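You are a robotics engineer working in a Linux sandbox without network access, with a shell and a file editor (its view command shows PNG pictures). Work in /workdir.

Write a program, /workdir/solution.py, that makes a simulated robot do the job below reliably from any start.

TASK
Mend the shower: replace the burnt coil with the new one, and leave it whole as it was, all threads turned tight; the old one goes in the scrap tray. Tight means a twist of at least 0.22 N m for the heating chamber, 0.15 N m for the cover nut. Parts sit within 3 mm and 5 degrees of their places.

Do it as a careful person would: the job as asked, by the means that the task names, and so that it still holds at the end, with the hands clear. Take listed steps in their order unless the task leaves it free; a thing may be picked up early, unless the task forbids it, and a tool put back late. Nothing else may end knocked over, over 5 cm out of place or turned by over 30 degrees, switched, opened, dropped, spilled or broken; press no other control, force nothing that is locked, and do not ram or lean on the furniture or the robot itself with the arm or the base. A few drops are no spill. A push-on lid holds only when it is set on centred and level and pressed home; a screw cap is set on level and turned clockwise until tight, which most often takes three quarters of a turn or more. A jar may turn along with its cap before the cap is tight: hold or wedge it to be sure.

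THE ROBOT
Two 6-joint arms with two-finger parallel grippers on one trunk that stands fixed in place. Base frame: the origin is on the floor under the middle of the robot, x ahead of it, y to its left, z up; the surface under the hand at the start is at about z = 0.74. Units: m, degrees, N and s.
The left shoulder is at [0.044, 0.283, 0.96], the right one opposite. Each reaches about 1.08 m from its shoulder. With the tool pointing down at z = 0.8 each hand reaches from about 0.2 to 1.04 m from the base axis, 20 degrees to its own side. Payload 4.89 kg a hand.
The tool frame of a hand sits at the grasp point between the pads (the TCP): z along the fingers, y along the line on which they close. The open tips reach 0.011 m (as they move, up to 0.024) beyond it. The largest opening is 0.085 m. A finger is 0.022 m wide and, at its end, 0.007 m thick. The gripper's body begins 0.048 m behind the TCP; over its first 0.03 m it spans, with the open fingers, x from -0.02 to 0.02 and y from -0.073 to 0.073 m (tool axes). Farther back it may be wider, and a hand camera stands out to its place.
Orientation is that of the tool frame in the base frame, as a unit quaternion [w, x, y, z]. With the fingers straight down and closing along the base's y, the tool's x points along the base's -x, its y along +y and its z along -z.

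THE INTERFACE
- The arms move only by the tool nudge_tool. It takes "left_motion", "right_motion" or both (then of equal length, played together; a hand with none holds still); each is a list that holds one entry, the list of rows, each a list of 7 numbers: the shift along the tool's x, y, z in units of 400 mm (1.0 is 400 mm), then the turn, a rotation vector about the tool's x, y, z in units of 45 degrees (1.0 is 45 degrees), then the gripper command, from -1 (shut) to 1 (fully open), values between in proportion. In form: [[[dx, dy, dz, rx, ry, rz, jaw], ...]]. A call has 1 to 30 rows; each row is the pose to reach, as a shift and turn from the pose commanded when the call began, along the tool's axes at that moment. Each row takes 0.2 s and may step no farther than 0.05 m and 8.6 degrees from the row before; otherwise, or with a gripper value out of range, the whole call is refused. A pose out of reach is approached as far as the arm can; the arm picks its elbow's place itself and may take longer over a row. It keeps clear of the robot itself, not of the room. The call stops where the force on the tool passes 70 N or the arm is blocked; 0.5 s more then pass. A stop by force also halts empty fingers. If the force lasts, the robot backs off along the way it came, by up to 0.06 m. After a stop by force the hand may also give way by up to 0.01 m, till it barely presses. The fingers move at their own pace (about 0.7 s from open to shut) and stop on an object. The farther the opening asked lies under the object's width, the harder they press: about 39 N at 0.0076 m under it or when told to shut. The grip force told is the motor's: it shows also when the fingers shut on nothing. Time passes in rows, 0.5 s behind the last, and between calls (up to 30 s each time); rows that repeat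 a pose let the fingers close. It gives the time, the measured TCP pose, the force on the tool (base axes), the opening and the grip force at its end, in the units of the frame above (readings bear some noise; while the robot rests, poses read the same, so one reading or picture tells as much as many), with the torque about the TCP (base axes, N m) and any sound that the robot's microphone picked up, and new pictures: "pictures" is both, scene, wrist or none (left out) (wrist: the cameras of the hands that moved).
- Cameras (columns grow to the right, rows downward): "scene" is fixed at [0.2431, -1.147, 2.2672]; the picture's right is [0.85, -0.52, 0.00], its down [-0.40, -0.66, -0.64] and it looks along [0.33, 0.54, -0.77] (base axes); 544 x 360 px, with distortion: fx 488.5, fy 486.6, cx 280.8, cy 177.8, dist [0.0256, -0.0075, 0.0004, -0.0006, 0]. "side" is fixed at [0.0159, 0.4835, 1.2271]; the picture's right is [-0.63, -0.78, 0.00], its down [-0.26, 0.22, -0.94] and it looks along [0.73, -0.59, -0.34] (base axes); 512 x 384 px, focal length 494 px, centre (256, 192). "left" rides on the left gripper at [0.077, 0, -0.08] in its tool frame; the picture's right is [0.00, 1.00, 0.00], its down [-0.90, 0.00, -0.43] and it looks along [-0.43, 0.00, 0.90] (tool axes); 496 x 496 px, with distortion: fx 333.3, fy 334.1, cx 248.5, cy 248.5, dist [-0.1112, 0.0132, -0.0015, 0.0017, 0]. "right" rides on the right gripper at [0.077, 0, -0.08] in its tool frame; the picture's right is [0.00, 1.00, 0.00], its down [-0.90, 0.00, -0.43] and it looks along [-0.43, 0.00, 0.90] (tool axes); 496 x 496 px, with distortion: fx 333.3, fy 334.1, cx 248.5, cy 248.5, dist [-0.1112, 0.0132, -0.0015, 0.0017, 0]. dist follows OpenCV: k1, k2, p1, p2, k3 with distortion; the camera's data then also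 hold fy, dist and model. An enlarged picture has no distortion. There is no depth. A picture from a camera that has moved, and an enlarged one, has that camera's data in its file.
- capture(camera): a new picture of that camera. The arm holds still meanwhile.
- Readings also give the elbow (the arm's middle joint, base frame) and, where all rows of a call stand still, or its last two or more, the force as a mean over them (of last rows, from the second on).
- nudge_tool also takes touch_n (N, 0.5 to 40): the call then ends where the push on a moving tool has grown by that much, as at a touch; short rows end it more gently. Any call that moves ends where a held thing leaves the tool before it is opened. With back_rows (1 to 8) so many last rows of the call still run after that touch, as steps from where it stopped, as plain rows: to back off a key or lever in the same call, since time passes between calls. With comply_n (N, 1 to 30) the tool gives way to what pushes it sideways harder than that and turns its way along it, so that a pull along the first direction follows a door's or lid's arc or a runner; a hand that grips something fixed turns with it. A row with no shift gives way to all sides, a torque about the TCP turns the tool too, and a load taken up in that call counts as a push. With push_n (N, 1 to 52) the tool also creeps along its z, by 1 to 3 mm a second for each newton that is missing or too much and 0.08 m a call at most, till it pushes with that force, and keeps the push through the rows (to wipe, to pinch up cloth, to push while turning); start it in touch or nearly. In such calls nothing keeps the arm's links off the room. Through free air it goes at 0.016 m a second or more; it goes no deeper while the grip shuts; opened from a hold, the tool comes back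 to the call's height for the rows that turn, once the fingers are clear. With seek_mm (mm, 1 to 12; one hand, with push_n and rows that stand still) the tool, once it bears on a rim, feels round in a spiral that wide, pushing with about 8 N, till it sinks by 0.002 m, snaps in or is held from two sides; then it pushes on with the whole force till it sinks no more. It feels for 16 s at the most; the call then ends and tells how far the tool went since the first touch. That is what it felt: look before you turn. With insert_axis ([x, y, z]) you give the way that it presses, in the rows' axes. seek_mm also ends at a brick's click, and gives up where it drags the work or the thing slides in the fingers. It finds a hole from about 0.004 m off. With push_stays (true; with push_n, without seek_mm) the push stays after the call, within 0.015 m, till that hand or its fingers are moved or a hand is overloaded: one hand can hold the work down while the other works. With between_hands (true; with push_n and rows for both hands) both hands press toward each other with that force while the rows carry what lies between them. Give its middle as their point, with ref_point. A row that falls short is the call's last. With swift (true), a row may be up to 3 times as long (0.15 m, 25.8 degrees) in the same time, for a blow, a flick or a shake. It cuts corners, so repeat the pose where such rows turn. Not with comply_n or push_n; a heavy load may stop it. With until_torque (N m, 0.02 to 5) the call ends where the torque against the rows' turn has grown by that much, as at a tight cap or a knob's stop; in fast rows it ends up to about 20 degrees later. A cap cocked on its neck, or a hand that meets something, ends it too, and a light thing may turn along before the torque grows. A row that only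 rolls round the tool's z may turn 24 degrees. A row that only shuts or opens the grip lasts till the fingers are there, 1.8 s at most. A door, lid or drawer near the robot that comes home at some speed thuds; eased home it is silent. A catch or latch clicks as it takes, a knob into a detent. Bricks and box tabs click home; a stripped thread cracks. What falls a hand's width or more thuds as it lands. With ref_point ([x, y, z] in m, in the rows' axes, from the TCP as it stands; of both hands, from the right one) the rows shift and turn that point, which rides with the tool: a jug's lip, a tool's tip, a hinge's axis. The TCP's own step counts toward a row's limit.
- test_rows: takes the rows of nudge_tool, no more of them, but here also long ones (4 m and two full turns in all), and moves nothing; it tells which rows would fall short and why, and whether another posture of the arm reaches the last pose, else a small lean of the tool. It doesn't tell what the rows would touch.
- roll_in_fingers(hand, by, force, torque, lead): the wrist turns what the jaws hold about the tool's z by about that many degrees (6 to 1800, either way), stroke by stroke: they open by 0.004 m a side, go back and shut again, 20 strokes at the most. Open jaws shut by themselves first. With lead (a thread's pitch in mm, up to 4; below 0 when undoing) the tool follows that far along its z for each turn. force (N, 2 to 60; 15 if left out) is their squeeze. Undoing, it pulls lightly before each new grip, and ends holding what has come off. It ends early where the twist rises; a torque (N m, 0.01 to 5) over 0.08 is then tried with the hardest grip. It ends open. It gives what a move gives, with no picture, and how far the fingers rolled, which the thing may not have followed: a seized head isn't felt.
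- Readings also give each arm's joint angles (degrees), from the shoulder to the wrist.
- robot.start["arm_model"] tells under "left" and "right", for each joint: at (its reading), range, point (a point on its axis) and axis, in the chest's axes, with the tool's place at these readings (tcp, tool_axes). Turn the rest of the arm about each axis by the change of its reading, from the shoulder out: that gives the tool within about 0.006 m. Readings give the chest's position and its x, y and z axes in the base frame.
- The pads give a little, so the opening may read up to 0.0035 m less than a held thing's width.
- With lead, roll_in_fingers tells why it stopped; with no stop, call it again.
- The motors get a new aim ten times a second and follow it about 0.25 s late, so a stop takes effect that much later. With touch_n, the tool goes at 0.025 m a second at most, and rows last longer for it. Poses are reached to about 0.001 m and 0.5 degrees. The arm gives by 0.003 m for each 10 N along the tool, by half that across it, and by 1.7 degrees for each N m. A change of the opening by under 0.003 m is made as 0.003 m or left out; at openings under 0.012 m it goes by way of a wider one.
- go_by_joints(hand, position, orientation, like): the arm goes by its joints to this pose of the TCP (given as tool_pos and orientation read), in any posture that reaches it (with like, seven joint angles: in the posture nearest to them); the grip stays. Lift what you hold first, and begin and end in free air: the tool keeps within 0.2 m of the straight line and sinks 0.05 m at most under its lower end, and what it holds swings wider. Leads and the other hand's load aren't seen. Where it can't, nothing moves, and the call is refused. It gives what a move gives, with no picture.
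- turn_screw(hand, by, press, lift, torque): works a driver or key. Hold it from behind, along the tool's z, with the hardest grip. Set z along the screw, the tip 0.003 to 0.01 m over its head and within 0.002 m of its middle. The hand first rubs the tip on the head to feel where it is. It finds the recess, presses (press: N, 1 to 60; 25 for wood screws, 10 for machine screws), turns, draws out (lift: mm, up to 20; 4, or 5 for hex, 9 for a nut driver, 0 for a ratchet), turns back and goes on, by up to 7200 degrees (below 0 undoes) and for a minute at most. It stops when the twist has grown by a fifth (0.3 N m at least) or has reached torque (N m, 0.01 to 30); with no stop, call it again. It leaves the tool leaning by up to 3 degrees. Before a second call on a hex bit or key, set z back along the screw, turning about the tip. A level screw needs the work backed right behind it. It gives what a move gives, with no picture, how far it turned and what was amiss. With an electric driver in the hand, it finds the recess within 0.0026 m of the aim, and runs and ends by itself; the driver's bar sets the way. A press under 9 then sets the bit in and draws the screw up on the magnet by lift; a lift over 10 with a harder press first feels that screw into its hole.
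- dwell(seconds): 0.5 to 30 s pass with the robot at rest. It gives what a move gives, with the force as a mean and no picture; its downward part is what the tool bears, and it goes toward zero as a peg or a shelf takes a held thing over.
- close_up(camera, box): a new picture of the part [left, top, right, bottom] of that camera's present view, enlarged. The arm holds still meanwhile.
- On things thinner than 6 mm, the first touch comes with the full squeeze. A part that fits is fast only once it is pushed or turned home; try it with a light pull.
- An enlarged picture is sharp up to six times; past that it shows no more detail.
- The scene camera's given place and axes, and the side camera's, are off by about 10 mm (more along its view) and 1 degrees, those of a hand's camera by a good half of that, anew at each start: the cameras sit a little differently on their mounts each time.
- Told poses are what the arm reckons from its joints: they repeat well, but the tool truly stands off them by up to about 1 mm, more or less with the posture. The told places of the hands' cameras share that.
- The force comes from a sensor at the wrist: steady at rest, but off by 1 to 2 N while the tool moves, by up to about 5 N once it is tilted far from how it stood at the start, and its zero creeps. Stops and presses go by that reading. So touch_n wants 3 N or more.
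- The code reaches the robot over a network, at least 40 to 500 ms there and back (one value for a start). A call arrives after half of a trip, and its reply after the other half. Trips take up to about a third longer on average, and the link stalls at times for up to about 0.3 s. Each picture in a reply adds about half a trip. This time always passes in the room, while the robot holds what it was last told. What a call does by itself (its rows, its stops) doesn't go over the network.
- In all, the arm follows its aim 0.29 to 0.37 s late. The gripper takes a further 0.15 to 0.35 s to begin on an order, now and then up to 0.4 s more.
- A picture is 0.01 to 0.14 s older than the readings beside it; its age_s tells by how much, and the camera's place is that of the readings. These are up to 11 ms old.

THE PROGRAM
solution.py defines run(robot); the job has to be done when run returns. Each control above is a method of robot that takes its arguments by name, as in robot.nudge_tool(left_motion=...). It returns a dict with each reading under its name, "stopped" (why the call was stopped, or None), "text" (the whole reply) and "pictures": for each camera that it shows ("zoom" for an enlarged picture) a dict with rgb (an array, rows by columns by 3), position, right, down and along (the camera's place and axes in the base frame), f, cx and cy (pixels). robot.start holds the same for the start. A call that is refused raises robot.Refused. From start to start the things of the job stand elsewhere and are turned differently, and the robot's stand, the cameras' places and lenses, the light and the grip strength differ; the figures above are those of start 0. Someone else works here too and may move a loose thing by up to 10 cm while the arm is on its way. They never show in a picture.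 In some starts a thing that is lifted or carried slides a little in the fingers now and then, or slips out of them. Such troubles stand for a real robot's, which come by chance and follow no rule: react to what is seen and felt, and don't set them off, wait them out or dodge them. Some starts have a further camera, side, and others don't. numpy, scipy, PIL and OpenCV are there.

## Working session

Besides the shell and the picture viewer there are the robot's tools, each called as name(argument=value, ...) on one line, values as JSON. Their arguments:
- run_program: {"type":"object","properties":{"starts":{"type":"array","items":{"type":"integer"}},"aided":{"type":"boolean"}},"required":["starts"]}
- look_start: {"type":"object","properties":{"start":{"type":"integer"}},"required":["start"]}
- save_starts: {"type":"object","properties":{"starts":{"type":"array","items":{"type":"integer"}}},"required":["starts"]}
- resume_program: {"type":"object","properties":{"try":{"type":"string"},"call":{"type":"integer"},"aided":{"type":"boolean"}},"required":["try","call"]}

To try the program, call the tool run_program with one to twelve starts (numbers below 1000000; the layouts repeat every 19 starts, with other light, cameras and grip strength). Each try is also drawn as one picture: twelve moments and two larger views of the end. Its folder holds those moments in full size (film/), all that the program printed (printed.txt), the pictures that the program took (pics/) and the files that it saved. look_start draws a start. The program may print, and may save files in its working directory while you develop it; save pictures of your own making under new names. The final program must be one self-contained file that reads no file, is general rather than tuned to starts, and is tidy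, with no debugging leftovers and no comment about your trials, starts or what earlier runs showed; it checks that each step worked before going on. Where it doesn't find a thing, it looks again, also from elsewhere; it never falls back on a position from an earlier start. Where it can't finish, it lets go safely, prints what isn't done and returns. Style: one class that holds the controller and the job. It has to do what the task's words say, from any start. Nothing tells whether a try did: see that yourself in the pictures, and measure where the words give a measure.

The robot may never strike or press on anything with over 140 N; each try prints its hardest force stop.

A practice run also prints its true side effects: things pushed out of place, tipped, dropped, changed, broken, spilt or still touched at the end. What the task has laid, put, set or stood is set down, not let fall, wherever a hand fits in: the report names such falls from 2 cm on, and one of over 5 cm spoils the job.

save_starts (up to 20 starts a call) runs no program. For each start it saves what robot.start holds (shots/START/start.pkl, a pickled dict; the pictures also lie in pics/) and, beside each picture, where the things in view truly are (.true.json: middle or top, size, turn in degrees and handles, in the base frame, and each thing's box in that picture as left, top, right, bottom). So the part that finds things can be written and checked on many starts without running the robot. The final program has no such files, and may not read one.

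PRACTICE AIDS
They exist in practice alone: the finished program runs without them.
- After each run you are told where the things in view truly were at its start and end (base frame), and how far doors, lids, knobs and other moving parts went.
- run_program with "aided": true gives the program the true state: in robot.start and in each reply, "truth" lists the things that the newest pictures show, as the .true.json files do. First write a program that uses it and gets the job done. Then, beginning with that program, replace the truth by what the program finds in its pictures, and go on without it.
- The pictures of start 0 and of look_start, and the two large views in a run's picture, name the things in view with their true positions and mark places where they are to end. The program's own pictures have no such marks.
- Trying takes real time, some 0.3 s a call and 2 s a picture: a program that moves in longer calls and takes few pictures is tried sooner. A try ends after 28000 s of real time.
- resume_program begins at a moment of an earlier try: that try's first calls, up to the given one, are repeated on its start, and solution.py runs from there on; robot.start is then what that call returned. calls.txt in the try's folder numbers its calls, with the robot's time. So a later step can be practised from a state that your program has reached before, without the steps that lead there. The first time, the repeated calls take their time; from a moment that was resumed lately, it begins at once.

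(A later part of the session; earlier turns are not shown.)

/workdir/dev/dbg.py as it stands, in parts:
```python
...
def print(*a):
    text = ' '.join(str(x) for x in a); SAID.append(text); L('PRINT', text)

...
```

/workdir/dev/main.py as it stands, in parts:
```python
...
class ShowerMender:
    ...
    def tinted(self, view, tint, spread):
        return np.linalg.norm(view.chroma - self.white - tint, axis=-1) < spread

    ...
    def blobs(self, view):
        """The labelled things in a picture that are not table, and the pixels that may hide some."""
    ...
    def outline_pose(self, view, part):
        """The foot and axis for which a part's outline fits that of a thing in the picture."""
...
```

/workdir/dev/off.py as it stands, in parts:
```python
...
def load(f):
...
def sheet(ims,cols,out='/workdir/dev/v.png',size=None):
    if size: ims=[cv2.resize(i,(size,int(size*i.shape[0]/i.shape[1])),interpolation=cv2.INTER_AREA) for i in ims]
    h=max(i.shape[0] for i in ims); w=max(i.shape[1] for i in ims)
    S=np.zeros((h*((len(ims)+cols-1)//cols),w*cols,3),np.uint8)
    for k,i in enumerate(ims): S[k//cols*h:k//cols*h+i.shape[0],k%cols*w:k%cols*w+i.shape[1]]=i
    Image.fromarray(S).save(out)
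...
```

```bash
cd /workdir; sed -n 860,1280p dev/main.py
```

```text
    def from_above(self, view, mask, height):
        """A mask of a picture, laid on the map at a height."""
        pixels = self.project(view, GRID + height * UP).astype(np.float32)
        return cv2.remap(mask.astype(np.uint8), pixels, None, cv2.INTER_NEAREST) > 0

    def tinted(self, view, tint, spread):
        return np.linalg.norm(view.chroma - self.white - tint, axis=-1) < spread

    def fingers(self, view):
        """The pixels that the fingers and the gripper may cover."""
        mask = np.zeros(view.chroma.shape[:2], np.uint8)
        tip, half = finger_reach(view.opening) + 0.002, view.opening / 2
        boxes = [[(x, side * y, z) for x in (-0.014, 0.014)
                  for y, z in ((half - 0.002, tip), (half + 0.013, tip), (half - 0.002, -0.03),
                               (half + 0.04, -0.03), (0.01, -0.065), (0.08, -0.065))]
                 for side in (-1, 1)]
        boxes.append([(x, y, -0.056) for x in (-0.022, 0.022) for y in (-0.06, 0, 0.06)])
        for box in boxes:
            pixels = self.project(view, np.array(box) @ view.axes.T + view.position)
            cv2.fillConvexPoly(mask, cv2.convexHull(np.clip(pixels, -9999, 9999).astype(np.int32)), 1)
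        return mask > 0

    # ---------------------------------------------------------------- the part in the fingers

    def edges(self, view):
        """Thin edges: at each pixel their clearness, with their doubled direction as its angle."""
        blur = self.blur(view)
        image = cv2.GaussianBlur(np.log(view.picture["rgb"].astype(np.float32) + 12), (0, 0), blur)
        slope = (cv2.Sobel(image, -1, 1, 0) + 1j * cv2.Sobel(image, -1, 0, 1)) * blur / 8
        doubled = (slope ** 2).sum(2)
        strength, angle = np.abs(doubled), np.angle(doubled) / 2
        pixels, across = np.indices(strength.shape), np.array([np.sin(angle), np.cos(angle)])
        beside = [ndimage.map_coordinates(strength, pixels + side * across, order=1) for side in (-1, 1)]
        crest = (strength > np.maximum(*beside)) & ~self.fingers(view)
        return crest * doubled / (strength + 0.04 ** 2)

    @staticmethod
    def blur(view):
        return max(1.2, 0.0035 * view.matrix[0, 0])

    def look_at_held(self):
        part, (foot, axis) = self.held.part, self.held_pose()
        size = 0.03 + min(part.length + 2 * part.radius, 0.13)
        return self.look_closely(foot + 0.6 * part.length * axis, size)

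    def learn_hold(self):
        self.held.marks = self.marks(self.look_at_held())

    def marks(self, view):
        """Edge points on the held part, in the tool's frame, and their directions in a picture."""
        part, (foot, axis) = self.held.part, self.held_pose()
        corners = np.vstack([(0, 0), part.profile, (part.length, 0)])
        surface = rings(np.linspace(corners[:-1], corners[1:], 40).reshape(-1, 2), foot, axis, 200)
        origin, axes = self.eye(view)
        edges = self.edges(view)
        depth = np.ones(edges.shape, np.float32)
        np.minimum.at(depth, self.indices(view, surface), (surface - origin) @ axes[:, 2])
        depth = ndimage.minimum_filter(depth, int(0.003 / self.pixel_size(view, foot)))
        v, u = np.nonzero((depth < 1) & (np.abs(edges) > 0.4))
        some = np.linspace(0, len(u) - 1, min(len(u), 500)).astype(int)
        u, v = u[some], v[some]
        rays = np.c_[self.undistort(view, np.c_[u, v]), np.ones(len(u))]
        return (rays * depth[v, u, None]) @ self.camera_axes.T + self.camera_place, edges[v, u]

    def has_slid(self):
        """Look whether the held part has moved in the fingers, and if so note how it sits now."""
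        held, view = self.held, self.look_at_held()
        points, directions = held.marks
        width = 1.3 * self.blur(view)
        edges = ndimage.gaussian_filter(self.edges(view), width) * 2.5 * width
        pivot = held.foot + held.part.grip * held.axis
        shifts = np.array([(x, 0, z) for x in range(-12, 13) for z in range(-4, 17)]) / 1000
        tilts = np.arange(-24, 25, 3)
        turns = Rotation.from_euler("y", tilts[:, None], degrees=True).as_matrix()
        scores = []
        for turn in turns:
            moved = (points - pivot) @ turn.T + pivot + shifts[:, None]
            seen = edges[self.indices(view, moved @ view.axes.T + view.position)]
            scores.append((seen @ directions.conj()).real / np.sum(np.abs(directions) ** 2))
        scores = np.array(scores)
        unmoved = scores[tilts == 0][0, np.abs(shifts).max(1) < 0.0011].max()
        self.slide_scores = unmoved, scores.max()
        if scores.max() < max(1.4 * unmoved, 0.2):
            return False
        tilt, shift = np.unravel_index(scores.argmax(), scores.shape)
        held.foot = turns[tilt] @ (held.foot - pivot) + pivot + shifts[shift]
        held.axis = turns[tilt] @ held.axis
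        held.marks = self.marks(view)
        return True

    # ---------------------------------------------------------------- the table and the shower

    def survey(self):
        """Find the shower, calibrate the camera on it, and map the table."""
        self.set_opening(FULL_OPENING)
        views = []
        for lookouts in (LOOKOUTS, FURTHER_LOOKOUTS):
            for lookout in lookouts:
                self.travel(np.array(lookout), 0)
                views.append(self.look())
            table = np.median([view.chroma[60:300] for view in views], axis=(0, 1, 2))
            self.white = table - TABLE_TINT
            if any(self.calibrate(guess) for guess in self.shower_guesses(views)):
                break
        else:
            raise RuntimeError("the shower was not found")
        for part in self.parts:
            part.floor = self.table
            if part.mounted:
                self.suppose_mounted(part)
        self.map_table(views)
        if all(self.see_tray(view) is None for view in views[::-1]):
            self.find_tray()
        spots = [spot for view in views for spot in self.spots(view, self.coil)]
        self.coil.foot = spots[0] if spots else None

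    def shower_guesses(self, views):
        """Places where something white and as wide as the cover stands by itself."""
        height = self.table + 0.095
        seen = white = table = 0
        for view in views:
            visible = self.from_above(view, ~self.fingers(view), height)
            seen = seen + visible
            white = white + (visible & self.from_above(view, self.tinted(view, GREY, 0.16), height))
            table = table + (visible & self.from_above(view, self.tinted(view, TABLE_TINT, 0.14), height))
        radius = np.hypot(*np.mgrid[-30:31, -30:31]) * CELL

        def share(count, kernel):
            total = [cv2.filter2D(np.float32(image), -1, np.float32(kernel)) for image in (count, seen)]
            return total[0] / (total[1] + 0.3 * kernel.sum())

        score = share(white, radius < 0.055) * share(table, (radius > 0.085) & (radius < 0.12))
        score[(level_distance(GRID, ARM_AXIS) > 0.95) | (GRID[..., 0] < 0.45)] = 0
        for _ in range(3):
            guess = GRID[np.unravel_index(score.argmax(), score.shape)]
            score[level_distance(GRID, guess) < 0.1] = 0
            yield guess + (self.table + FACE_HEIGHT) * UP

    def spray_holes(self, view, centre, turns):
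        """Match the holes of the cover's face near a place: (indices, pixels, centre, yaw)."""
        blur = max(0.9, 0.0006 / self.pixel_size(view, centre))
        image = cv2.GaussianBlur(np.log(view.picture["rgb"].astype(np.float32).mean(2) + 8), (0, 0), blur)
        xx, yy, xy = (cv2.Sobel(image, -1, *order) / 4 for order in ((2, 0), (0, 2), (1, 1)))
        bowl, curve = ((xx + yy) / 2 - np.hypot((xx - yy) / 2, xy)) * blur ** 2, xx + yy
        v, u = np.nonzero(((bowl == ndimage.maximum_filter(bowl, 5)) & (bowl > 0.008))[2:-2, 2:-2])
        v, u = v + 2, u + 2
        if len(u) < 40:
            return None
        shifts = [(before - after) / (2 * (before + after - 2 * curve[v, u]) - 1e-9)
                  for before, after in ((curve[v, u - 1], curve[v, u + 1]), (curve[v - 1, u], curve[v + 1, u]))]
        pixels, strength = np.c_[u, v] + np.clip(shifts, -1, 1).T, bowl[v, u]
        dots = (self.onto_level(view, pixels, centre[2]) - centre) @ [1, 1j, 0]
        near = np.abs(dots) < 0.1
        if near.sum() < 40:
            return None
        near &= strength > 0.4 * np.sort(strength[near])[-40]
        pixels, dots = pixels[near], dots[near]

        shifts = square_grid(0.06, 0.003)
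        on_face = np.abs(np.abs(dots - shifts[:, None]) - HOLE_RINGS.mean()) < 0.013
        shifts = shifts[on_face.sum(1).argmax()] + square_grid(0.018, 0.0008)
        radii, scales = np.abs(dots - shifts[:, None]), np.arange(0.85, 1.16, 0.0125)
        fine = np.arange(0, 0.3, 0.0001)
        on_ring = np.exp(-(np.abs(fine[:, None] - HOLE_RINGS).min(1) / 0.0008) ** 2)
        votes = np.array([on_ring[(radii * scale / 0.0001).astype(int)].sum(1) for scale in scales])
        best = np.unravel_index(votes.argmax(), votes.shape)
        plane = np.c_[dots.real, dots.imag]
        tree = cKDTree(plane)

        def pairs(model):
            return tree.query(np.c_[model.real, model.imag])

        models = [SPRAY_HOLES * np.exp(1j * np.radians(turn)) / scales[best[0]] + shifts[best[1]]
                  for turn in turns]
        chosen = np.argmax([np.exp(-(pairs(model)[0] / 0.0012) ** 2).sum() for model in models])
        misses, partners = pairs(models[chosen])
        found = misses < 0.0018
        pattern = np.c_[SPRAY_HOLES.real, SPRAY_HOLES.imag]
        for _ in range(2):
            warp = cv2.findHomography(pattern[found], plane[partners[found]])[0] if found.sum() > 30 else None
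            if warp is None:
                return None
            misses, partners = tree.query(cv2.perspectiveTransform(pattern[None], warp)[0])
            found = misses < 0.0007
        if found.sum() < 50:
            return None
        shift = shifts[best[1]]
        return SimpleNamespace(view=view, holes=SPRAY_HOLES[found], yaw=turns[chosen],
                               flat=self.undistort(view, pixels[partners[found]]),
                               centre=centre + [shift.real, shift.imag, 0])

    @staticmethod
    def hole_errors(match, origin, axes, centre, yaw):
        """How far, in mm, the matched holes lie off their lines of sight."""
        holes = match.holes * np.exp(1j * np.radians(yaw))
        local = (np.c_[holes.real, holes.imag, 0 * holes.real] + centre - origin) @ axes
        return 1000 * (local[:, :2] - match.flat * local[:, 2:]).ravel()

    def face_pose(self, match):
        """The centre and yaw of a level cover face."""
        fit = least_squares(lambda x: self.hole_errors(match, *self.eye(match.view), x[:3], x[3]),
                            np.r_[match.centre, match.yaw], x_scale=[0.001, 0.001, 0.001, 1])
        return fit.x[:3], fit.x[3]

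    def calibrate(self, face):
        """See the cover's holes from several sides; fit the camera's mount and the shower's place."""
        matches, turns = [], np.arange(-90, 90, 0.5)
        for back, height, turn, lean in ((0.12, 0.19, 0, 0), (0.1, 0.11, 0, 30), (0.03, 0.1, 130, 0),
                                         (0.03, 0.1, 0, 0), (0.03, 0.1, -130, 0)):
            position = face - back * level(heading(face - ARM_AXIS)) + height * UP
            self.travel(position, bearing(position) + turn, lean)
            match = (self.spray_holes(self.look_closely(face, 0.2), face, turns)
                     or self.spray_holes(self.look(), face, turns))
            if match is None:
                return False
            matches.append(match)
            face, turns = matches[0].centre, matches[0].yaw + np.arange(-5, 5, 0.5)

        def mount(x):
            return CAMERA_PLACE + x[:3] / 1000, CAMERA_AXES @ Rotation.from_rotvec(x[3:6], degrees=True).as_matrix()

        def errors(x):
            place, axes = mount(x)
            return np.concatenate([self.hole_errors(
                match, match.view.picture["position"] + match.view.axes @ (place - CAMERA_PLACE),
                match.view.axes @ axes, face + x[6:9] / 1000, x[9]) for match in matches])

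        fit = least_squares(errors, np.r_[np.zeros(9), matches[0].yaw], loss="soft_l1", f_scale=0.3)
        if np.median(np.abs(fit.fun)) > 0.4:
            return False
        self.camera_place, self.camera_axes = mount(fit.x)
        face = np.mean([self.face_pose(match)[0] for match in matches[2:]], axis=0)
        self.shower = face - FACE_HEIGHT * UP
        self.table = self.shower[2]
        self.cover_yaw = self.cover.yaw = fit.x[9]
        return True

    def map_table(self, views):
        """Note where the table is, and how high the things that stay on it are."""
        green = np.any([self.from_above(view, self.tinted(view, TABLE_TINT, 0.14), self.table)
                        for view in views], axis=0)
        seen = np.any([self.from_above(view, ~self.fingers(view), self.table) for view in views], axis=0)
        green = ndimage.binary_opening(green, iterations=1)
        labels, _ = ndimage.label(green)
        top = labels == np.bincount(labels[green]).argmax()
        hull = cv2.convexHull(cv2.findNonZero(top.astype(np.uint8)))
        self.bare = cv2.fillConvexPoly(np.zeros(top.shape, np.uint8), hull, 1) > 0
        covered = self.bare & seen & ~green
        fixed = np.zeros(top.shape, np.float32)
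        behind = Rotation.from_euler("z", self.cover_yaw, degrees=True).inv().apply(
            (GRID - self.shower).reshape(-1, 3)).reshape(GRID.shape)
        for (near, far), (right, left), height in FITTINGS:
            fixed[(near < behind[..., 0]) & (behind[..., 0] < far)
                  & (right < behind[..., 1]) & (behind[..., 1] < left)] = height
        fixed[level_distance(GRID, self.shower) < BODY_RADIUS] = BODY_HEIGHT
        core = ndimage.binary_opening(~green & ~(~self.bare & (behind[..., 0] < 0)), np.ones((35, 35)))
        tall = ndimage.binary_dilation(core & covered, iterations=8, mask=covered)
        fixed[tall & (fixed == 0)] = 0.27
        fixed[~self.bare & (behind[..., 0] > 0.1)] = 0.27
        self.fixed = fixed

    def large(self, view, mask, area):
        """The pieces of a mask that cover at least this area of the table."""
        labels, _ = ndimage.label(mask)
        size = (self.eye(view)[0][2] - self.table) / view.matrix[0, 0]
        return mask & (np.bincount(labels.ravel()) * size ** 2 > area)[labels]

    def see_tray(self, view):
        """Note where the tray is and tell whether something is in it; None if it is not in view."""
        red = self.from_above(view, self.tinted(view, RED, 0.5), self.table + 0.011)
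        red &= level_distance(GRID, self.eye(view)[0]) < 0.5
        outlines, _ = cv2.findContours(np.uint8(red), cv2.RETR_EXTERNAL, cv2.CHAIN_APPROX_NONE)
        for outline in outlines:
            (column, row), sides, _ = cv2.minAreaRect(outline)
            if 0.085 < min(sides) * CELL < 0.16 and 0.115 < max(sides) * CELL < 0.2:
                self.tray = GRID[0, 0] + [row * CELL, column * CELL, self.table]
                inside = cv2.fillConvexPoly(np.uint8(0 * red), cv2.convexHull(outline), 1)
                inside = ndimage.binary_erosion(inside, iterations=3)
                return bool(np.sum(inside & ~red) * CELL ** 2 > 0.0003)
        return None

    def find_tray(self):
        """Look for the tray, and tell whether something is in it."""
        lookouts = [np.array(lookout) for lookout in LOOKOUTS[::-1] + FURTHER_LOOKOUTS[::-1]]
        if self.tray is not None:
            lookouts.insert(0, self.tray - 0.12 * level(bearing(self.tray)) + 0.25 * UP)
        for lookout in lookouts:
            self.travel(lookout, bearing(lookout))
            filled = self.see_tray(self.look())
            if filled is not None:
                return filled
        raise RuntimeError("the scrap tray was not found")

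    # ---------------------------------------------------------------- loose parts

    def blobs(self, view):
        """The labelled things in a picture that are not table, and the pixels that may hide some."""
        fixture = self.large(view, self.tinted(view, WOOD, 0.25), 0.0006)
        hidden = self.fingers(view) | ndimage.binary_dilation(fixture, iterations=3)
        things = ndimage.binary_opening(~self.tinted(view, TABLE_TINT, 0.14) & ~hidden)
        labels, _ = ndimage.label(things)
        hidden[[0, -1]] = hidden[:, [0, -1]] = True
        return labels, hidden

    def spots(self, view, part):
        """The places of things in a picture that have a part's size, the likeliest first."""
        labels, _ = self.blobs(view)
        coloured = self.tinted(view, part.tint, 0.45)
        open_table = ndimage.binary_erosion(self.bare & (self.fixed < 0.05), iterations=3)
        open_table &= level_distance(GRID, ARM_AXIS) < 1.0
        spots = []
        for label, span in enumerate(ndimage.find_objects(labels), 1):
            v, u = np.nonzero(labels[span] == label)
            if len(u) < 25:
                continue
            pixels = np.c_[u + span[1].start, v + span[0].start]
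            spot = self.onto_level(view, pixels.mean(0), self.table + min(part.length / 2, 0.03))[0]
            extent = max(cv2.minAreaRect(pixels)[1]) * self.pixel_size(view, spot)
            whole = np.hypot(part.length, 2 * part.radius)
            if 1.3 * part.radius < extent < 1.4 * whole and open_table[self.cells(spot)]:
                spots.append((coloured[span][v, u].mean() < 0.01, abs(np.log(extent / whole)), spot))
        return [spot for *_, spot in sorted(spots, key=lambda entry: entry[:2])]

    def find(self, part):
        """Find a loose part: where it was seen last, then near there, then anywhere."""
        lookouts = [np.array(lookout) for lookout in LOOKOUTS + FURTHER_LOOKOUTS]
        if part.foot is not None:
            last = middle(part)
            if self.measure(part, last):
                return
            lookouts.sort(key=lambda lookout: level_distance(lookout, last))
            lookouts.insert(0, np.r_[(last - 0.06 * level(bearing(last)))[:2], self.table + 0.25])
        part.foot = None
        tried = []
        for lookout in lookouts:
            self.travel(lookout, bearing(lookout))
            for spot in self.spots(self.look(), part):
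                known = [middle(other) for other in self.parts if other.foot is not None]
                if all(level_distance(spot, place) > 0.02 for place in tried + known):
                    if self.measure(part, spot):
                        return
                    tried.append(spot)
        part.mounted = True
        raise RuntimeError(f"the {part.name} was not found")

    def measure(self, part, spot):
        """Look closely at a place and note how a part lies there; false if it is not there."""
        self.set_opening(FULL_OPENING)
        for _ in range(3):
            height = self.table + 0.085 + max(part.length if part is not self.coil else 0, 0.01)
            position = np.r_[spot[:2] - 0.01 * level(bearing(spot))[:2], height]
            row = np.r_[position, bearing(position), 0]
            position = position + self.rise_needed(row, self.heights(0.016)) * UP
            self.travel(position, bearing(position))
            view = self.look_closely(spot, 0.05 + np.hypot(part.length, 2 * part.radius))
            pose = self.cover_pose(view, spot) if part is self.cover else self.outline_pose(view, part)
            if pose is None:
                return False
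            (part.foot, part.axis), part.mounted = pose, False
            before, spot = spot, middle(part)
            if level_distance(before, spot) < 0.015:
                break
        return True

    def cover_pose(self, view, spot):
        face = FACE_HEIGHT - self.cover.seat
        match = self.spray_holes(view, np.r_[spot[:2], self.table + face], np.arange(-90, 90, 0.5))
        if match is None:
            return None
        centre, self.cover.yaw = self.face_pose(match)
        return np.r_[centre[:2], self.cover.floor], UP

    def looks_like(self, view, mask, part):
        """Whether a thing has a part's colour.  The coils are told apart by their brightness."""
        if not part.snaps:
            return self.tinted(view, part.tint, 0.2 if part.tint is GREY else 0.45)[mask].mean() > 0.1
        brightness = view.picture["rgb"].mean(2)
        table = np.median(brightness[self.tinted(view, TABLE_TINT, 0.14)])
        return (np.percentile(brightness[mask], 60) < table) == (part is self.burnt)

    def outline_pose(self, view, part):
        """The foot and axis for which a part's outline fits that of a thing in the picture."""
        labels, hidden = self.blobs(view)
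        edge_of_hidden = ndimage.binary_dilation(hidden, iterations=3)
        origin, axes = self.eye(view)
        directions = np.array([level(angle)[:2] for angle in range(0, 360, 6)]).T
        sizes = np.bincount(labels.ravel())
        best = None
        for label in np.argsort(-sizes[1:])[:3] + 1:
            mask = labels == label
            v, u = np.nonzero(mask & ~ndimage.binary_erosion(mask))
            guess = self.onto_level(view, [u.mean(), v.mean()], part.floor + part.radius)[0]
            small = sizes[label] * self.pixel_size(view, guess) ** 2 < part.radius ** 2
            if small or not self.looks_like(view, mask, part):
                continue
            extents = self.undistort(view, np.c_[u, v]) @ directions
            cut = edge_of_hidden[v, u][extents.argmax(0)]
            depth = (guess - origin) @ axes[:, 2]

            def pose(x):
                centre = guess + [x[0] / 1000, x[1] / 1000, 0]
                if len(x) == 2:
                    return np.r_[centre[:2], part.floor], UP
                return centre - part.length / 2 * level(x[2]), level(x[2])

            def errors(x):
                local = (rings(part.profile, *pose(x)) - origin) @ axes
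                beyond = 1000 * depth * ((local[:, :2] / local[:, 2:] @ directions).max(0) - extents.max(0))
                return np.where(cut, np.minimum(beyond, 0), beyond)

            for start in [(0, 0)] + [(0, 0, angle) for angle in range(0, 360, 45)]:
                fit = least_squares(errors, start, loss="soft_l1", f_scale=0.3, diff_step=None)
                error = np.abs(fit.fun).sum() / max((~cut).sum(), 1)
                if cut.mean() < 0.45 and (best is None or error < best[0]):
                    best = error, pose(fit.x)
        self.fit_error = best[0] if best else None
        return best[1] if best and best[0] < 0.7 else None


def run(robot):
    ShowerMender(robot).run()
```

```bash
cd /workdir; cat dev/dbg.py dev/head.py dev/mkd.sh dev/t8.py dev/off.py dev/sm.py dev/lg.sh; ls runs | tail -30; nproc
```

```text
# ======================= debugging wrapper (never part of the final program)
import pickle, time, traceback, builtins
from PIL import Image
np.set_printoptions(precision=4, suppress=True, linewidth=200)
LOG = open('log.txt', 'w')
def L(*a):
    LOG.write(' '.join(str(x) for x in a) + '\n'); LOG.flush()
def mm(v): return (np.array(v, float) * 1000).round(1).tolist()

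class Spy:
    def __init__(s, robot):
        s.r = robot; s.start = robot.start; s.Refused = robot.Refused; s.n = 0; s.m = None
        s.truth = {t['name']: t for t in robot.start.get('truth', []) or []}; s.fresh = set(s.truth)
    def __getattr__(s, name):
        f = getattr(s.r, name)
        def call(**kw):
            s.n += 1
            try:
                rep = f(**kw)
            except s.r.Refused as e:
                L(f'  #{s.n} {name} REFUSED {e}'); raise
            tr = rep.get('truth', []) or []
            s.fresh = {t['name'] for t in tr}
            for t in tr: s.truth[t['name']] = t
            o = {k: v for k, v in kw.items() if 'motion' not in k and k not in ('like', 'orientation', 'position', 'hand', 'camera', 'insert_axis')}
            rows = kw.get('right_motion', [[]])[0]
            extra = ''
            m = s.m
            if m is not None and m.held and m.held.part.name in s.fresh and 'right_tool_pos' in rep:
                t = s.truth[m.held.part.name]
                ax = Rotation.from_quat(np.roll(rep['right_orientation'], -1)).as_matrix()
                c = np.array(rep['right_tool_pos']) + ax @ (m.held.foot + m.held.axis * m.held.part.length / 2)
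                extra = f" inhand={mm((np.array(t['centre']) - c) @ ax)} tilt={t.get('tilt')}"
            heard = [l for l in rep['text'].split('\n') if 'heard' in l or 'first touch' in l]
            if 'right_tool_pos' in rep:
                L(f"  #{s.n} t={rep['time_s']} {name[:5]}{len(rows) or ''} {o or ''} p={mm(rep['right_tool_pos'])} F={rep['right_ft_force']} Tz={rep['right_ft_torque'][2]} w={rep['right_gripper_width']*1000:.1f} g={rep['right_gripper_force']} j6={rep['right_joint angles'][-1]}{extra}", ('STOP ' + rep['stopped'][:110]) if rep.get('stopped') else '', *heard)
            else:
                L(f"  #{s.n} t={rep.get('time_s')} {name[:5]} {o}")
            for k, pic in (rep.get('pictures') or {}).items():
                if m is not None and SAVE:
                    pickle.dump({'pic': pic, 'last': {a: b for a, b in {**m.state, **rep}.items() if a not in ('pictures', 'arm_model', 'text')}, 'truth': dict(s.truth), 'fresh': s.fresh,
                                 'cal': (m.camera_place, m.camera_axes, m.white, m.table, m.shower), 'held': m.held and (m.held.part.name, m.held.foot, m.held.axis, m.held.width), 'tag': m.tag},
                                open(f'p{s.n:03d}.pkl', 'wb'))
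            return rep
        return call
SAVE = True

class Debug(ShowerMender):
    tag = ''
    def tr(self, part):
        t = self.robot.truth.get(part.name)
        if t is None or part.foot is None: return ''
        return f"err={mm(part.foot + part.axis * part.length / 2 - np.array(t['centre']))} truth={t['centre']} yaw={t['yaw']} tilt={t.get('tilt')} fresh={part.name in self.robot.fresh}"

def traced(name):
    f = getattr(ShowerMender, name)
    def g(self, *a, **k):
        def show(x):
            if hasattr(x, 'name'): return x.name
            if hasattr(x, 'picture'): return 'view'
            if isinstance(x, np.ndarray): return str(x.round(4).tolist())
            if isinstance(x, (tuple, list)): return '(' + ', '.join(show(y) for y in x) + ')'
            return f'{x:.4g}' if isinstance(x, float) else str(x)
        self.tag = name + ' ' + ' '.join(x.name for x in a if hasattr(x, 'name'))
        L(f"> {name}({', '.join(show(x) for x in a)})")
        try:
            r = f(self, *a, **k)
        except RuntimeError as e:
            L(f'! {name}: {e}'); raise
        parts = [x for x in a if hasattr(x, 'name')]
        if name in ('measure', 'leave_fitted', 'outline_pose', 'calibrate', 'has_slid', 'tighten', 'mount', 'find_tray', 'feel_into_place'):
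            L(f"< {name} -> {show(r)}", self.tr(parts[0]) if parts and name != 'outline_pose' else '', getattr(self, 'fit_error', '') if name == 'outline_pose' else np.round(self.slide_scores, 2) if name == 'has_slid' else mm(self.gap(a[0])) if name == 'feel_into_place' else '')
        if name == 'calibrate' and r:
            t = self.robot.truth.get('spray cover')
            L('  shower', self.shower, t and mm(self.shower[:2] - t['centre'][:2]), mm(self.camera_place - CAMERA_PLACE), self.cover_yaw)
        return r
    setattr(Debug, name, g)
for n in TRACE:
    if hasattr(ShowerMender, n): traced(n)

SAID = []
def print(*a):
    text = ' '.join(str(x) for x in a); SAID.append(text); L('PRINT', text)

def run(robot):
    spy = Spy(robot); m = Debug(spy); spy.m = m
    t0 = time.time()
    try:
        BODY(m)
    except Exception:
        L(traceback.format_exc()); SAID.append(traceback.format_exc()[-300:])
    builtins.print(f"t={m.state['time_s']} calls={spy.n} wall={time.time()-t0:.0f} cpu={time.process_time():.0f}", ' | '.join(SAID)[-600:])

TRACE = ['survey', 'calibrate', 'find', 'measure', 'outline_pose', 'take_off', 'scrap_burnt_coil', 'fit_coil', 'put_on', 'seize', 'unscrew', 'lift_off', 'park', 'set_down', 'insert', 'has_slid', 'dismount', 'mount', 'pick_up', 'feel_into_place',
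         'press_home', 'screw_home', 'tighten', 'leave_fitted', 'lay_for_slant', 'empty_hand', 'withdraw', 'find_tray', 'stand_up', 'turn_over', 'inspect', 'nudge_free', 'lay_down']
def BODY(m): m.run()
#!/bin/bash
cd /workdir; cat dev/main.py dev/head.py ${1:-/dev/null} dev/dbg.py > solution.py; python -m py_compile solution.py
from off import *
for f in pics('018_start2[056]','outline_pose'): pass
for f in pics('018_start*','measure'):
    m,v=load(f); name=v.tag[8:]; part=[p for p in m.parts if p.name==name][0]
    if part is m.cover: continue
    r=m.outline_pose(v,part); o=[p.name for p in m.parts if p is not part and p is not m.cover and m.outline_pose(v,p)]
    if not r or o: print(f[-22:],name,bool(r),o)
import sys,pickle,numpy as np,cv2,time
from types import SimpleNamespace as NS
from PIL import Image
import main as M
np.set_printoptions(precision=4,suppress=True,linewidth=200)
class Fake:
    Refused=Exception
    def __init__(s,start): s.start=start
def mk(s):
    st=pickle.load(open(f'/workdir/shots/{s%19}/start.pkl','rb')); return M.ShowerMender(Fake(st))
def view(m,f):
    d=pickle.load(open(f,'rb')); m.state.update(d['last']); v=m.view(d['pic']); v.truth=d.get('truth'); return v
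import glob,os
def load(f):
    d=pickle.load(open(f,'rb')); s=int(f.split('start')[1].split('/')[0]); m=mk(s)
    m.state.update(d['last']); m.camera_place,m.camera_axes,m.white,m.table,m.shower=d['cal']
    for p in m.parts: p.floor=m.table
    if d['held']:
        n,foot,axis,w=d['held'][:4]; part=[p for p in m.parts if p.name==n][0]
        m.held=NS(part=part,foot=foot,axis=axis,width=w)
    v=m.view(d['pic']); v.truth=d['truth']; v.tag=d['tag']; v.fresh=d['fresh']
    return m,v
def pics(pattern,tag):
    for f in sorted(glob.glob('/workdir/runs/'+pattern+'/p*.pkl')):
        if tag in pickle.load(open(f,'rb'))['tag']: yield f
def sheet(ims,cols,out='/workdir/dev/v.png',size=None):
    if size: ims=[cv2.resize(i,(size,int(size*i.shape[0]/i.shape[1])),interpolation=cv2.INTER_AREA) for i in ims]
    h=max(i.shape[0] for i in ims); w=max(i.shape[1] for i in ims)
    S=np.zeros((h*((len(ims)+cols-1)//cols),w*cols,3),np.uint8)
    for k,i in enumerate(ims): S[k//cols*h:k//cols*h+i.shape[0],k%cols*w:k%cols*w+i.shape[1]]=i
    Image.fromarray(S).save(out)
def draw(m,v,im,part,foot,axis,col=(255,255,0)):
    for u in m.project(v,M.rings(part.profile,foot,axis,36)): cv2.circle(im,(int(round(u[0])),int(round(u[1]))),1,col,-1)
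import sys,re,glob,numpy as np
for d in sorted(glob.glob(f'/workdir/runs/{sys.argv[1]}_start*'),key=lambda d:int(d.split('start')[1])):
    out=[];step='';prev=None;last=''
    for l in open(d+'/log.txt'):
        if re.match(r'> (take_off|put_on|scrap|fit_coil)',l) and not (l.startswith('> take_off') and step[:3] in ('put','fit','scr')): step=l[2:].strip()
        if l.startswith('> '): fn=l[2:].split('(')[0]
        if l.startswith('> seize'): prev=None
        m=re.search(r'#(\d+) .*inhand=\[(.*)\] tilt=(\d+)',l)
        if m:
            v=np.array(eval(m[2]))
            if np.linalg.norm(v-(prev if prev is not None else 0))>3: out.append(f'   #{m[1]} {step}/{fn} inhand {v.tolist()} tilt {m[3]}')
            prev=v
        if l.startswith('PRINT') and 'mended' not in l:
            if l!=last: out.append('   '+step+' '+l[6:110].strip())
            last=l
        if l.startswith('< has_slid -> True'): out.append('   '+step+l[1:].rstrip())
        if 'seek_mm' in l: out.append('   seek '+step+' '+l.split()[0])
        if 'REFUSED' in l or 'thud' in l or 'crack' in l or 'Traceback' in l: out.append('   '+step+' '+l.split()[0]+' '+l.strip()[-60:])
    txt=open(d+'/log.txt').read()
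    print(d.split('/')[-1],'OK' if 'mended' in txt else 'FAIL'); 
    if out: print('\n'.join(out[:int(sys.argv[2]) if len(sys.argv)>2 else 10]))
#!/bin/bash
# usage: lg.sh dir 'from-regex' 'to-regex'
awk "/$2/,/$3/" /workdir/runs/$1/log.txt | sed "s/stopped in row \([0-9]*\) (right hand): /r\1 /; s/the force on the tool changed by as much as was asked.*/touch/; s/'touch_n'/tn/; s/nudge/n/" | cut -c1-${4:-190}
009_start4
009_start5
009_start6
009_start7
010_start0
011_start0
012_start0
013_start0
014_start0
015_start0
016_start0
017_start0
017_start2
017_start3
017_start5
018_start20
018_start21
018_start23
018_start25
018_start26
018_start27
018_start28
018_start29
018_start30
018_start31
018_start33
018_start37
019_start44
019_start51
019_start60
2
```

```bash
cd /workdir/dev; cat > t9.py <<'E'
from off import *
ims=[]
for f in ['/workdir/runs/018_start26/p019.pkl','/workdir/runs/018_start31/p091.pkl']:
    m,v=load(f); name=v.tag[8:]; part=[p for p in m.parts if p.name==name][0]
    print(name, m.outline_pose(v,part), m.fit_error, v.truth.get(name))
    labels,hidden=m.blobs(v)
    b=v.picture['rgb'].mean(2); t=np.median(b[m.tinted(v,M.TABLE_TINT,0.14)])
    s=np.bincount(labels.ravel())
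    for l in np.argsort(-s[1:])[:3]+1: print(l,s[l],np.percentile(b[labels==l],[10,40,60,90]),t)
    ims+= [v.picture['rgb'], np.dstack([(labels>0)*255,hidden*255,0*labels]).astype(np.uint8)]
sheet(ims,4,size=350)
E
python t9.py
```

```text
new coil None None {'name': 'new coil', 'centre': [0.702, -0.303, 0.753], 'size': [0.027, 0.027, 0.051], 'yaw': 82.0, 'tilt': 90, 'foot_top_z': [0.74, 0.767]}
1 19575 [46.6667 55.     60.6667 76.3333] 75.0
3 18683 [ 63.6667 100.     108.6667 123.6667] 75.0
2 2970 [15.6667 46.6667 53.     65.    ] 75.0
rubber washer None None {'name': 'rubber washer', 'centre': [0.76, -0.046, 0.744], 'size': [0.035, 0.035, 0.008], 'yaw': -93.0, 'tilt': 0, 'foot_top_z': [0.74, 0.748]}
1 166240 [123.     165.     174.     195.3333] 90.0
2 545 [36.6667 38.3333 39.     41.    ] 90.0
```

View /workdir/dev/v.png

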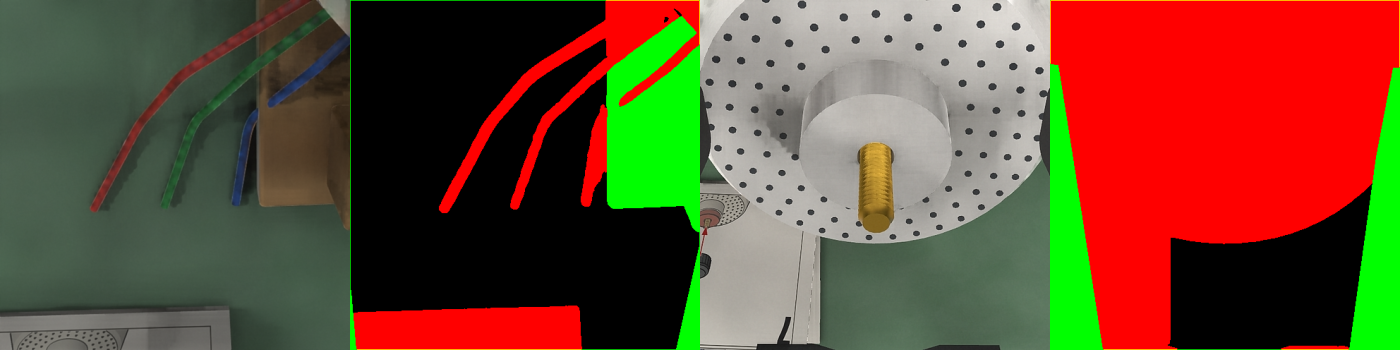

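```bash
cd /workdir; dev/mkd.sh
```

```text
(no output)
```

run_program(starts=[2,3,23,31,37,30,8,9,11,12,16,17], aided=true)

```text
start 2: the program ran to its end; ended at 667 s after 359 calls; force stops 0; side effects: none; picture: runs/020_start2/film.png
truly, at the start (base frame, m): spray cover middle [0.91, -0.2, 0.859], turned -90.0 degrees; rubber washer middle [0.91, -0.2, 0.907], turned -90.0 degrees; new coil middle [0.821, -0.222, 0.753], turned -100.0 degrees; cover nut middle [0.91, -0.2, 0.921], turned -90.0 degrees; shower scrap top [0.87, 0.13, 0.744], turned -90.0 degrees
truly, at the end (base frame, m): spray cover middle [0.91, -0.2, 0.859], turned -90.0 degrees; rubber washer middle [0.909, -0.2, 0.907], turned -97.0 degrees; new coil middle [0.91, -0.2, 0.834], turned 177.0 degrees; heating chamber middle [0.91, -0.2, 0.869], turned 149.0 degrees; cover nut middle [0.91, -0.2, 0.921], turned -21.0 degrees; burnt coil middle [0.866, 0.125, 0.769], turned -70.0 degrees; shower scrap top [0.87, 0.13, 0.744], turned -90.0 degrees
t=667.1 calls=359 wall=942 cpu=14 Trying again: the spray cover slipped out of the fingers. | Trying again: the new coil was not found. | Trying again: the fingers missed the new coil. | The shower is mended.

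start 3: the program ran to its end; ended at 675 s after 294 calls; force stops 0; side effects: none; picture: runs/020_start3/film.png
truly, at the start (base frame, m): spray cover middle [0.86, -0.2, 0.859], turned -90.0 degrees; rubber washer middle [0.86, -0.2, 0.907], turned -90.0 degrees; new coil middle [0.688, -0.209, 0.753], turned -68.0 degrees; cover nut middle [0.86, -0.2, 0.921], turned -90.0 degrees; shower scrap top [0.82, 0.13, 0.744], turned -90.0 degrees
truly, at the end (base frame, m): spray cover middle [0.86, -0.2, 0.859], turned -90.0 degrees; rubber washer middle [0.86, -0.2, 0.907], turned -90.0 degrees; new coil middle [0.86, -0.2, 0.834], turned -174.0 degrees; heating chamber middle [0.86, -0.2, 0.869], turned 148.0 degrees; cover nut middle [0.86, -0.2, 0.921], turned -22.0 degrees; burnt coil middle [0.816, 0.125, 0.769], turned -69.0 degrees; shower scrap top [0.82, 0.13, 0.744], turned -90.0 degrees
t=674.9 calls=294 wall=966 cpu=11 The shower is mended.

start 23: the program ran to its end; ended at 610 s after 310 calls; force stops 0; side effects: none; picture: runs/020_start23/film.png
truly, at the start (base frame, m): spray cover middle [0.86, -0.15, 0.859], turned -90.0 degrees; rubber washer middle [0.86, -0.15, 0.907], turned -90.0 degrees; new coil middle [0.939, -0.348, 0.753], turned -30.0 degrees; cover nut middle [0.86, -0.15, 0.921], turned -90.0 degrees; shower scrap top [0.82, 0.18, 0.744], turned -90.0 degrees
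truly, at the end (base frame, m): spray cover middle [0.861, -0.15, 0.859], turned -90.0 degrees; rubber washer middle [0.86, -0.15, 0.907], turned -96.0 degrees; new coil middle [0.86, -0.15, 0.834], turned -161.0 degrees; heating chamber middle [0.86, -0.15, 0.869], turned 141.0 degrees; cover nut middle [0.86, -0.15, 0.921], turned -24.0 degrees; burnt coil middle [0.817, 0.177, 0.769], turned -71.0 degrees; shower scrap top [0.82, 0.18, 0.744], turned -90.0 degrees
t=609.5 calls=310 wall=902 cpu=12 The shower is mended.

start 31: the program ran to its end; ended at 636 s after 339 calls; force stops 0; side effects: none; picture: runs/020_start31/film.png
truly, at the start (base frame, m): spray cover middle [0.76, -0.2, 0.859], turned -90.0 degrees; rubber washer middle [0.76, -0.2, 0.907], turned -90.0 degrees; new coil middle [0.744, -0.423, 0.753], turned -131.0 degrees; cover nut middle [0.76, -0.2, 0.921], turned -90.0 degrees; shower scrap top [0.72, 0.13, 0.744], turned -90.0 degrees; scrap tray middle [0.72, 0.13, 0.751], turned -90.0 degrees
truly, at the end (base frame, m): spray cover middle [0.76, -0.2, 0.859], turned -90.0 degrees; rubber washer middle [0.76, -0.2, 0.907], turned -98.0 degrees; new coil middle [0.76, -0.2, 0.834], turned -172.0 degrees; heating chamber middle [0.76, -0.2, 0.869], turned 154.0 degrees; cover nut middle [0.76, -0.2, 0.921], turned 25.0 degrees; burnt coil middle [0.717, 0.124, 0.769], turned -68.0 degrees; shower scrap top [0.72, 0.13, 0.744], turned -90.0 degrees
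t=636.1 calls=339 wall=978 cpu=13 Trying again: the heating chamber has slid in the fingers. | Trying again: the heating chamber has slid in the fingers. | The shower is mended.

start 37: the program ran to its end; ended at 660 s after 293 calls; force stops 0; side effects: none; picture: runs/020_start37/film.png
truly, at the start (base frame, m): spray cover middle [0.76, -0.15, 0.859], turned -90.0 degrees; rubber washer middle [0.76, -0.15, 0.907], turned -90.0 degrees; new coil middle [0.753, -0.27, 0.753], turned 62.0 degrees; cover nut middle [0.76, -0.15, 0.921], turned -90.0 degrees; shower scrap top [0.72, 0.18, 0.744], turned -90.0 degrees; scrap tray middle [0.72, 0.18, 0.751], turned -90.0 degrees
truly, at the end (base frame, m): spray cover middle [0.76, -0.15, 0.859], turned -92.0 degrees; rubber washer middle [0.76, -0.15, 0.907], turned -95.0 degrees; new coil middle [0.76, -0.15, 0.834], turned -169.0 degrees; heating chamber middle [0.76, -0.15, 0.869], turned 154.0 degrees; cover nut middle [0.76, -0.15, 0.921], turned -31.0 degrees; burnt coil middle [0.717, 0.176, 0.769], turned -68.0 degrees; shower scrap top [0.72, 0.18, 0.744], turned -90.0 degrees
t=660.1 calls=293 wall=968 cpu=11 The shower is mended.

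start 30: the program ran to its end; ended at 581 s after 313 calls; force stops 0; side effects: none; picture: runs/020_start30/film.png
truly, at the start (base frame, m): spray cover middle [0.81, -0.1, 0.859], turned -90.0 degrees; rubber washer middle [0.81, -0.1, 0.907], turned -90.0 degrees; new coil middle [0.758, -0.313, 0.753], turned 80.0 degrees; cover nut middle [0.81, -0.1, 0.921], turned -90.0 degrees; shower scrap top [0.77, 0.23, 0.744], turned -90.0 degrees; scrap tray middle [0.77, 0.23, 0.751], turned -90.0 degrees
truly, at the end (base frame, m): spray cover middle [0.811, -0.1, 0.859], turned -90.0 degrees; rubber washer middle [0.809, -0.1, 0.907], turned -90.0 degrees; new coil middle [0.81, -0.1, 0.834], turned -166.0 degrees; heating chamber middle [0.81, -0.1, 0.869], turned 149.0 degrees; cover nut middle [0.81, -0.1, 0.921], turned 15.0 degrees; burnt coil middle [0.768, 0.227, 0.769], turned -69.0 degrees; shower scrap top [0.77, 0.23, 0.744], turned -90.0 degrees
t=581.3 calls=313 wall=877 cpu=11 Trying again: the fingers missed the cover nut. | The shower is mended.

start 8: the program ran to its end; ended at 708 s after 343 calls; force stops 0; side effects: none; picture: runs/020_start8/film.png
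truly, at the start (base frame, m): spray cover middle [0.76, -0.2, 0.859], turned -90.0 degrees; rubber washer middle [0.76, -0.2, 0.907], turned -90.0 degrees; new coil middle [0.631, -0.481, 0.753], turned -8.0 degrees; cover nut middle [0.76, -0.2, 0.921], turned -90.0 degrees; shower scrap top [0.72, 0.13, 0.744], turned -90.0 degrees
truly, at the end (base frame, m): spray cover middle [0.761, -0.2, 0.859], turned -95.0 degrees; rubber washer middle [0.759, -0.2, 0.907], turned -90.0 degrees; new coil middle [0.76, -0.2, 0.834], turned -162.0 degrees; heating chamber middle [0.76, -0.2, 0.869], turned 149.0 degrees; cover nut middle [0.76, -0.2, 0.921], turned -23.0 degrees; burnt coil middle [0.716, 0.125, 0.769], turned -66.0 degrees; shower scrap top [0.72, 0.13, 0.744], turned -90.0 degrees
t=708.2 calls=343 wall=1015 cpu=13 Trying again: the new coil does not go into its place. | The shower is mended.

start 9: the program ran to its end; ended at 652 s after 309 calls; force stops 0; side effects: none; picture: runs/020_start9/film.png
truly, at the start (base frame, m): spray cover middle [0.81, -0.2, 0.859], turned -90.0 degrees; rubber washer middle [0.81, -0.2, 0.907], turned -90.0 degrees; new coil middle [0.832, -0.395, 0.753], turned 128.0 degrees; cover nut middle [0.81, -0.2, 0.921], turned -90.0 degrees; shower scrap top [0.77, 0.13, 0.744], turned -90.0 degrees; scrap tray middle [0.77, 0.13, 0.751], turned -90.0 degrees
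truly, at the end (base frame, m): spray cover middle [0.811, -0.2, 0.859], turned -90.0 degrees; rubber washer middle [0.81, -0.2, 0.907], turned -91.0 degrees; new coil middle [0.81, -0.2, 0.834], turned -164.0 degrees; heating chamber middle [0.81, -0.2, 0.869], turned 148.0 degrees; cover nut middle [0.81, -0.2, 0.921], turned -20.0 degrees; burnt coil middle [0.764, 0.126, 0.769], turned -67.0 degrees; shower scrap top [0.77, 0.13, 0.744], turned -90.0 degrees
t=652.2 calls=309 wall=940 cpu=12 The shower is mended.

start 11: the program ran to its end; ended at 587 s after 297 calls; force stops 0; side effects: none; picture: runs/020_start11/film.png
truly, at the start (base frame, m): spray cover middle [0.81, -0.1, 0.859], turned -90.0 degrees; rubber washer middle [0.81, -0.1, 0.907], turned -90.0 degrees; new coil middle [0.758, -0.313, 0.753], turned 80.0 degrees; cover nut middle [0.81, -0.1, 0.921], turned -90.0 degrees; shower scrap top [0.77, 0.23, 0.744], turned -90.0 degrees; scrap tray middle [0.77, 0.23, 0.751], turned -90.0 degrees
truly, at the end (base frame, m): spray cover middle [0.81, -0.1, 0.859], turned -83.0 degrees; rubber washer middle [0.81, -0.101, 0.907], turned -83.0 degrees; new coil middle [0.81, -0.1, 0.834], turned -168.0 degrees; heating chamber middle [0.81, -0.1, 0.869], turned 155.0 degrees; cover nut middle [0.81, -0.1, 0.921], turned -38.0 degrees; shower scrap top [0.77, 0.23, 0.744], turned -90.0 degrees
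t=586.8 calls=297 wall=893 cpu=11 The shower is mended.

start 12: the program ran to its end; ended at 558 s after 294 calls; force stops 0; side effects: none; picture: runs/020_start12/film.png
truly, at the start (base frame, m): spray cover middle [0.76, -0.2, 0.859], turned -90.0 degrees; rubber washer middle [0.76, -0.2, 0.907], turned -90.0 degrees; new coil middle [0.744, -0.423, 0.753], turned -131.0 degrees; cover nut middle [0.76, -0.2, 0.921], turned -90.0 degrees; shower scrap top [0.72, 0.13, 0.744], turned -90.0 degrees
truly, at the end (base frame, m): spray cover middle [0.76, -0.2, 0.859], turned -90.0 degrees; rubber washer middle [0.759, -0.2, 0.907], turned -90.0 degrees; new coil middle [0.76, -0.2, 0.834], turned -173.0 degrees; heating chamber middle [0.76, -0.2, 0.869], turned 149.0 degrees; cover nut middle [0.76, -0.2, 0.921], turned -24.0 degrees; burnt coil middle [0.714, 0.125, 0.769], turned -66.0 degrees; shower scrap top [0.72, 0.13, 0.744], turned -90.0 degrees
t=558.0 calls=294 wall=813 cpu=11 The shower is mended.

start 16: the program ran to its end; ended at 586 s after 320 calls; force stops 0; side effects: none; picture: runs/020_start16/film.png
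truly, at the start (base frame, m): spray cover middle [0.86, -0.1, 0.859], turned -90.0 degrees; rubber washer middle [0.86, -0.1, 0.907], turned -90.0 degrees; new coil middle [0.832, -0.392, 0.753], turned -133.0 degrees; cover nut middle [0.86, -0.1, 0.921], turned -90.0 degrees; shower scrap top [0.82, 0.23, 0.744], turned -90.0 degrees
truly, at the end (base frame, m): spray cover middle [0.86, -0.1, 0.859], turned -90.0 degrees; rubber washer middle [0.86, -0.1, 0.907], turned -91.0 degrees; new coil middle [0.86, -0.1, 0.834], turned -133.0 degrees; heating chamber middle [0.86, -0.1, 0.869], turned 149.0 degrees; cover nut middle [0.86, -0.1, 0.921], turned 16.0 degrees; burnt coil middle [0.819, 0.231, 0.769], turned -70.0 degrees; shower scrap top [0.82, 0.23, 0.744], turned -90.0 degrees
t=586.0 calls=320 wall=869 cpu=12 The shower is mended.

start 17: the program ran to its end; ended at 635 s after 313 calls; force stops 0; side effects: none; picture: runs/020_start17/film.png
truly, at the start (base frame, m): spray cover middle [0.86, -0.2, 0.859], turned -90.0 degrees; rubber washer middle [0.86, -0.2, 0.907], turned -90.0 degrees; new coil middle [0.788, -0.39, 0.753], turned -51.0 degrees; cover nut middle [0.86, -0.2, 0.921], turned -90.0 degrees; shower scrap top [0.82, 0.13, 0.744], turned -90.0 degrees
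truly, at the end (base frame, m): spray cover middle [0.86, -0.2, 0.859], turned -90.0 degrees; rubber washer middle [0.86, -0.2, 0.907], turned -8.0 degrees; new coil middle [0.86, -0.2, 0.834], turned -170.0 degrees; heating chamber middle [0.86, -0.2, 0.869], turned 149.0 degrees; cover nut middle [0.86, -0.2, 0.921], turned -21.0 degrees; burnt coil middle [0.814, 0.126, 0.769], turned -68.0 degrees; shower scrap top [0.82, 0.13, 0.744], turned -90.0 degrees
t=634.7 calls=313 wall=930 cpu=11 Trying again: the rubber washer slipped out of the fingers. | The shower is mended.
```

```bash
cd /workdir; python dev/sm.py 020 14; cat runs/020_start11/printed.txt | tail -5; ls runs/020_start11 | grep -v pkl
```

```text
020_start2 OK
   #102 take_off(spray cover)/lift_off inhand [3.8, -0.6, 24.5] tilt 0
   take_off(spray cover) Trying again: the spray cover slipped out of the fingers.
   fit_coil() #182 82 go_by_joints REFUSED it found no way there; nothing moved
   fit_coil() #189 89 go_by_joints REFUSED it found no way there; nothing moved
   fit_coil() Trying again: the new coil was not found.
   fit_coil() Trying again: the fingers missed the new coil.
020_start3 OK
020_start8 OK
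   seek fit_coil() #192
   seek fit_coil() #194
   fit_coil() Trying again: the new coil does not go into its place.
   seek fit_coil() #216
   seek fit_coil() #218
020_start9 OK
020_start11 OK
020_start12 OK
020_start16 OK
   scrap_burnt_coil() #162 62 go_by_joints REFUSED it found no way there; nothing moved
   seek fit_coil() #192
020_start17 OK
   #240 put_on(rubber washer)/mount inhand [31.4, 20.6, 143.1] tilt 180
   put_on(rubber washer) Trying again: the rubber washer slipped out of the fingers.
020_start23 OK
020_start30 OK
   put_on(cover nut) Trying again: the fingers missed the cover nut.
020_start31 OK
   seek fit_coil() #177
   put_on(heating chamber) has_slid -> True  [0.3  0.52]
   put_on(heating chamber) Trying again: the heating chamber has slid in the fingers.
   #196 put_on(heating chamber)/set_down inhand [-0.5, -0.0, -2.3] tilt 0
   put_on(heating chamber) has_slid -> True  [0.39 0.59]
   #213 put_on(heating chamber)/set_down inhand [-0.5, 0.4, -1.9] tilt 0
   #289 put_on(cover nut)/mount inhand [-0.7, -0.5, -4.8] tilt 0
020_start37 OK
t=586.8 calls=297 wall=893 cpu=11 The shower is mended.
calls.txt
film
film.png
log.txt
pics
printed.txt
solution.py
```

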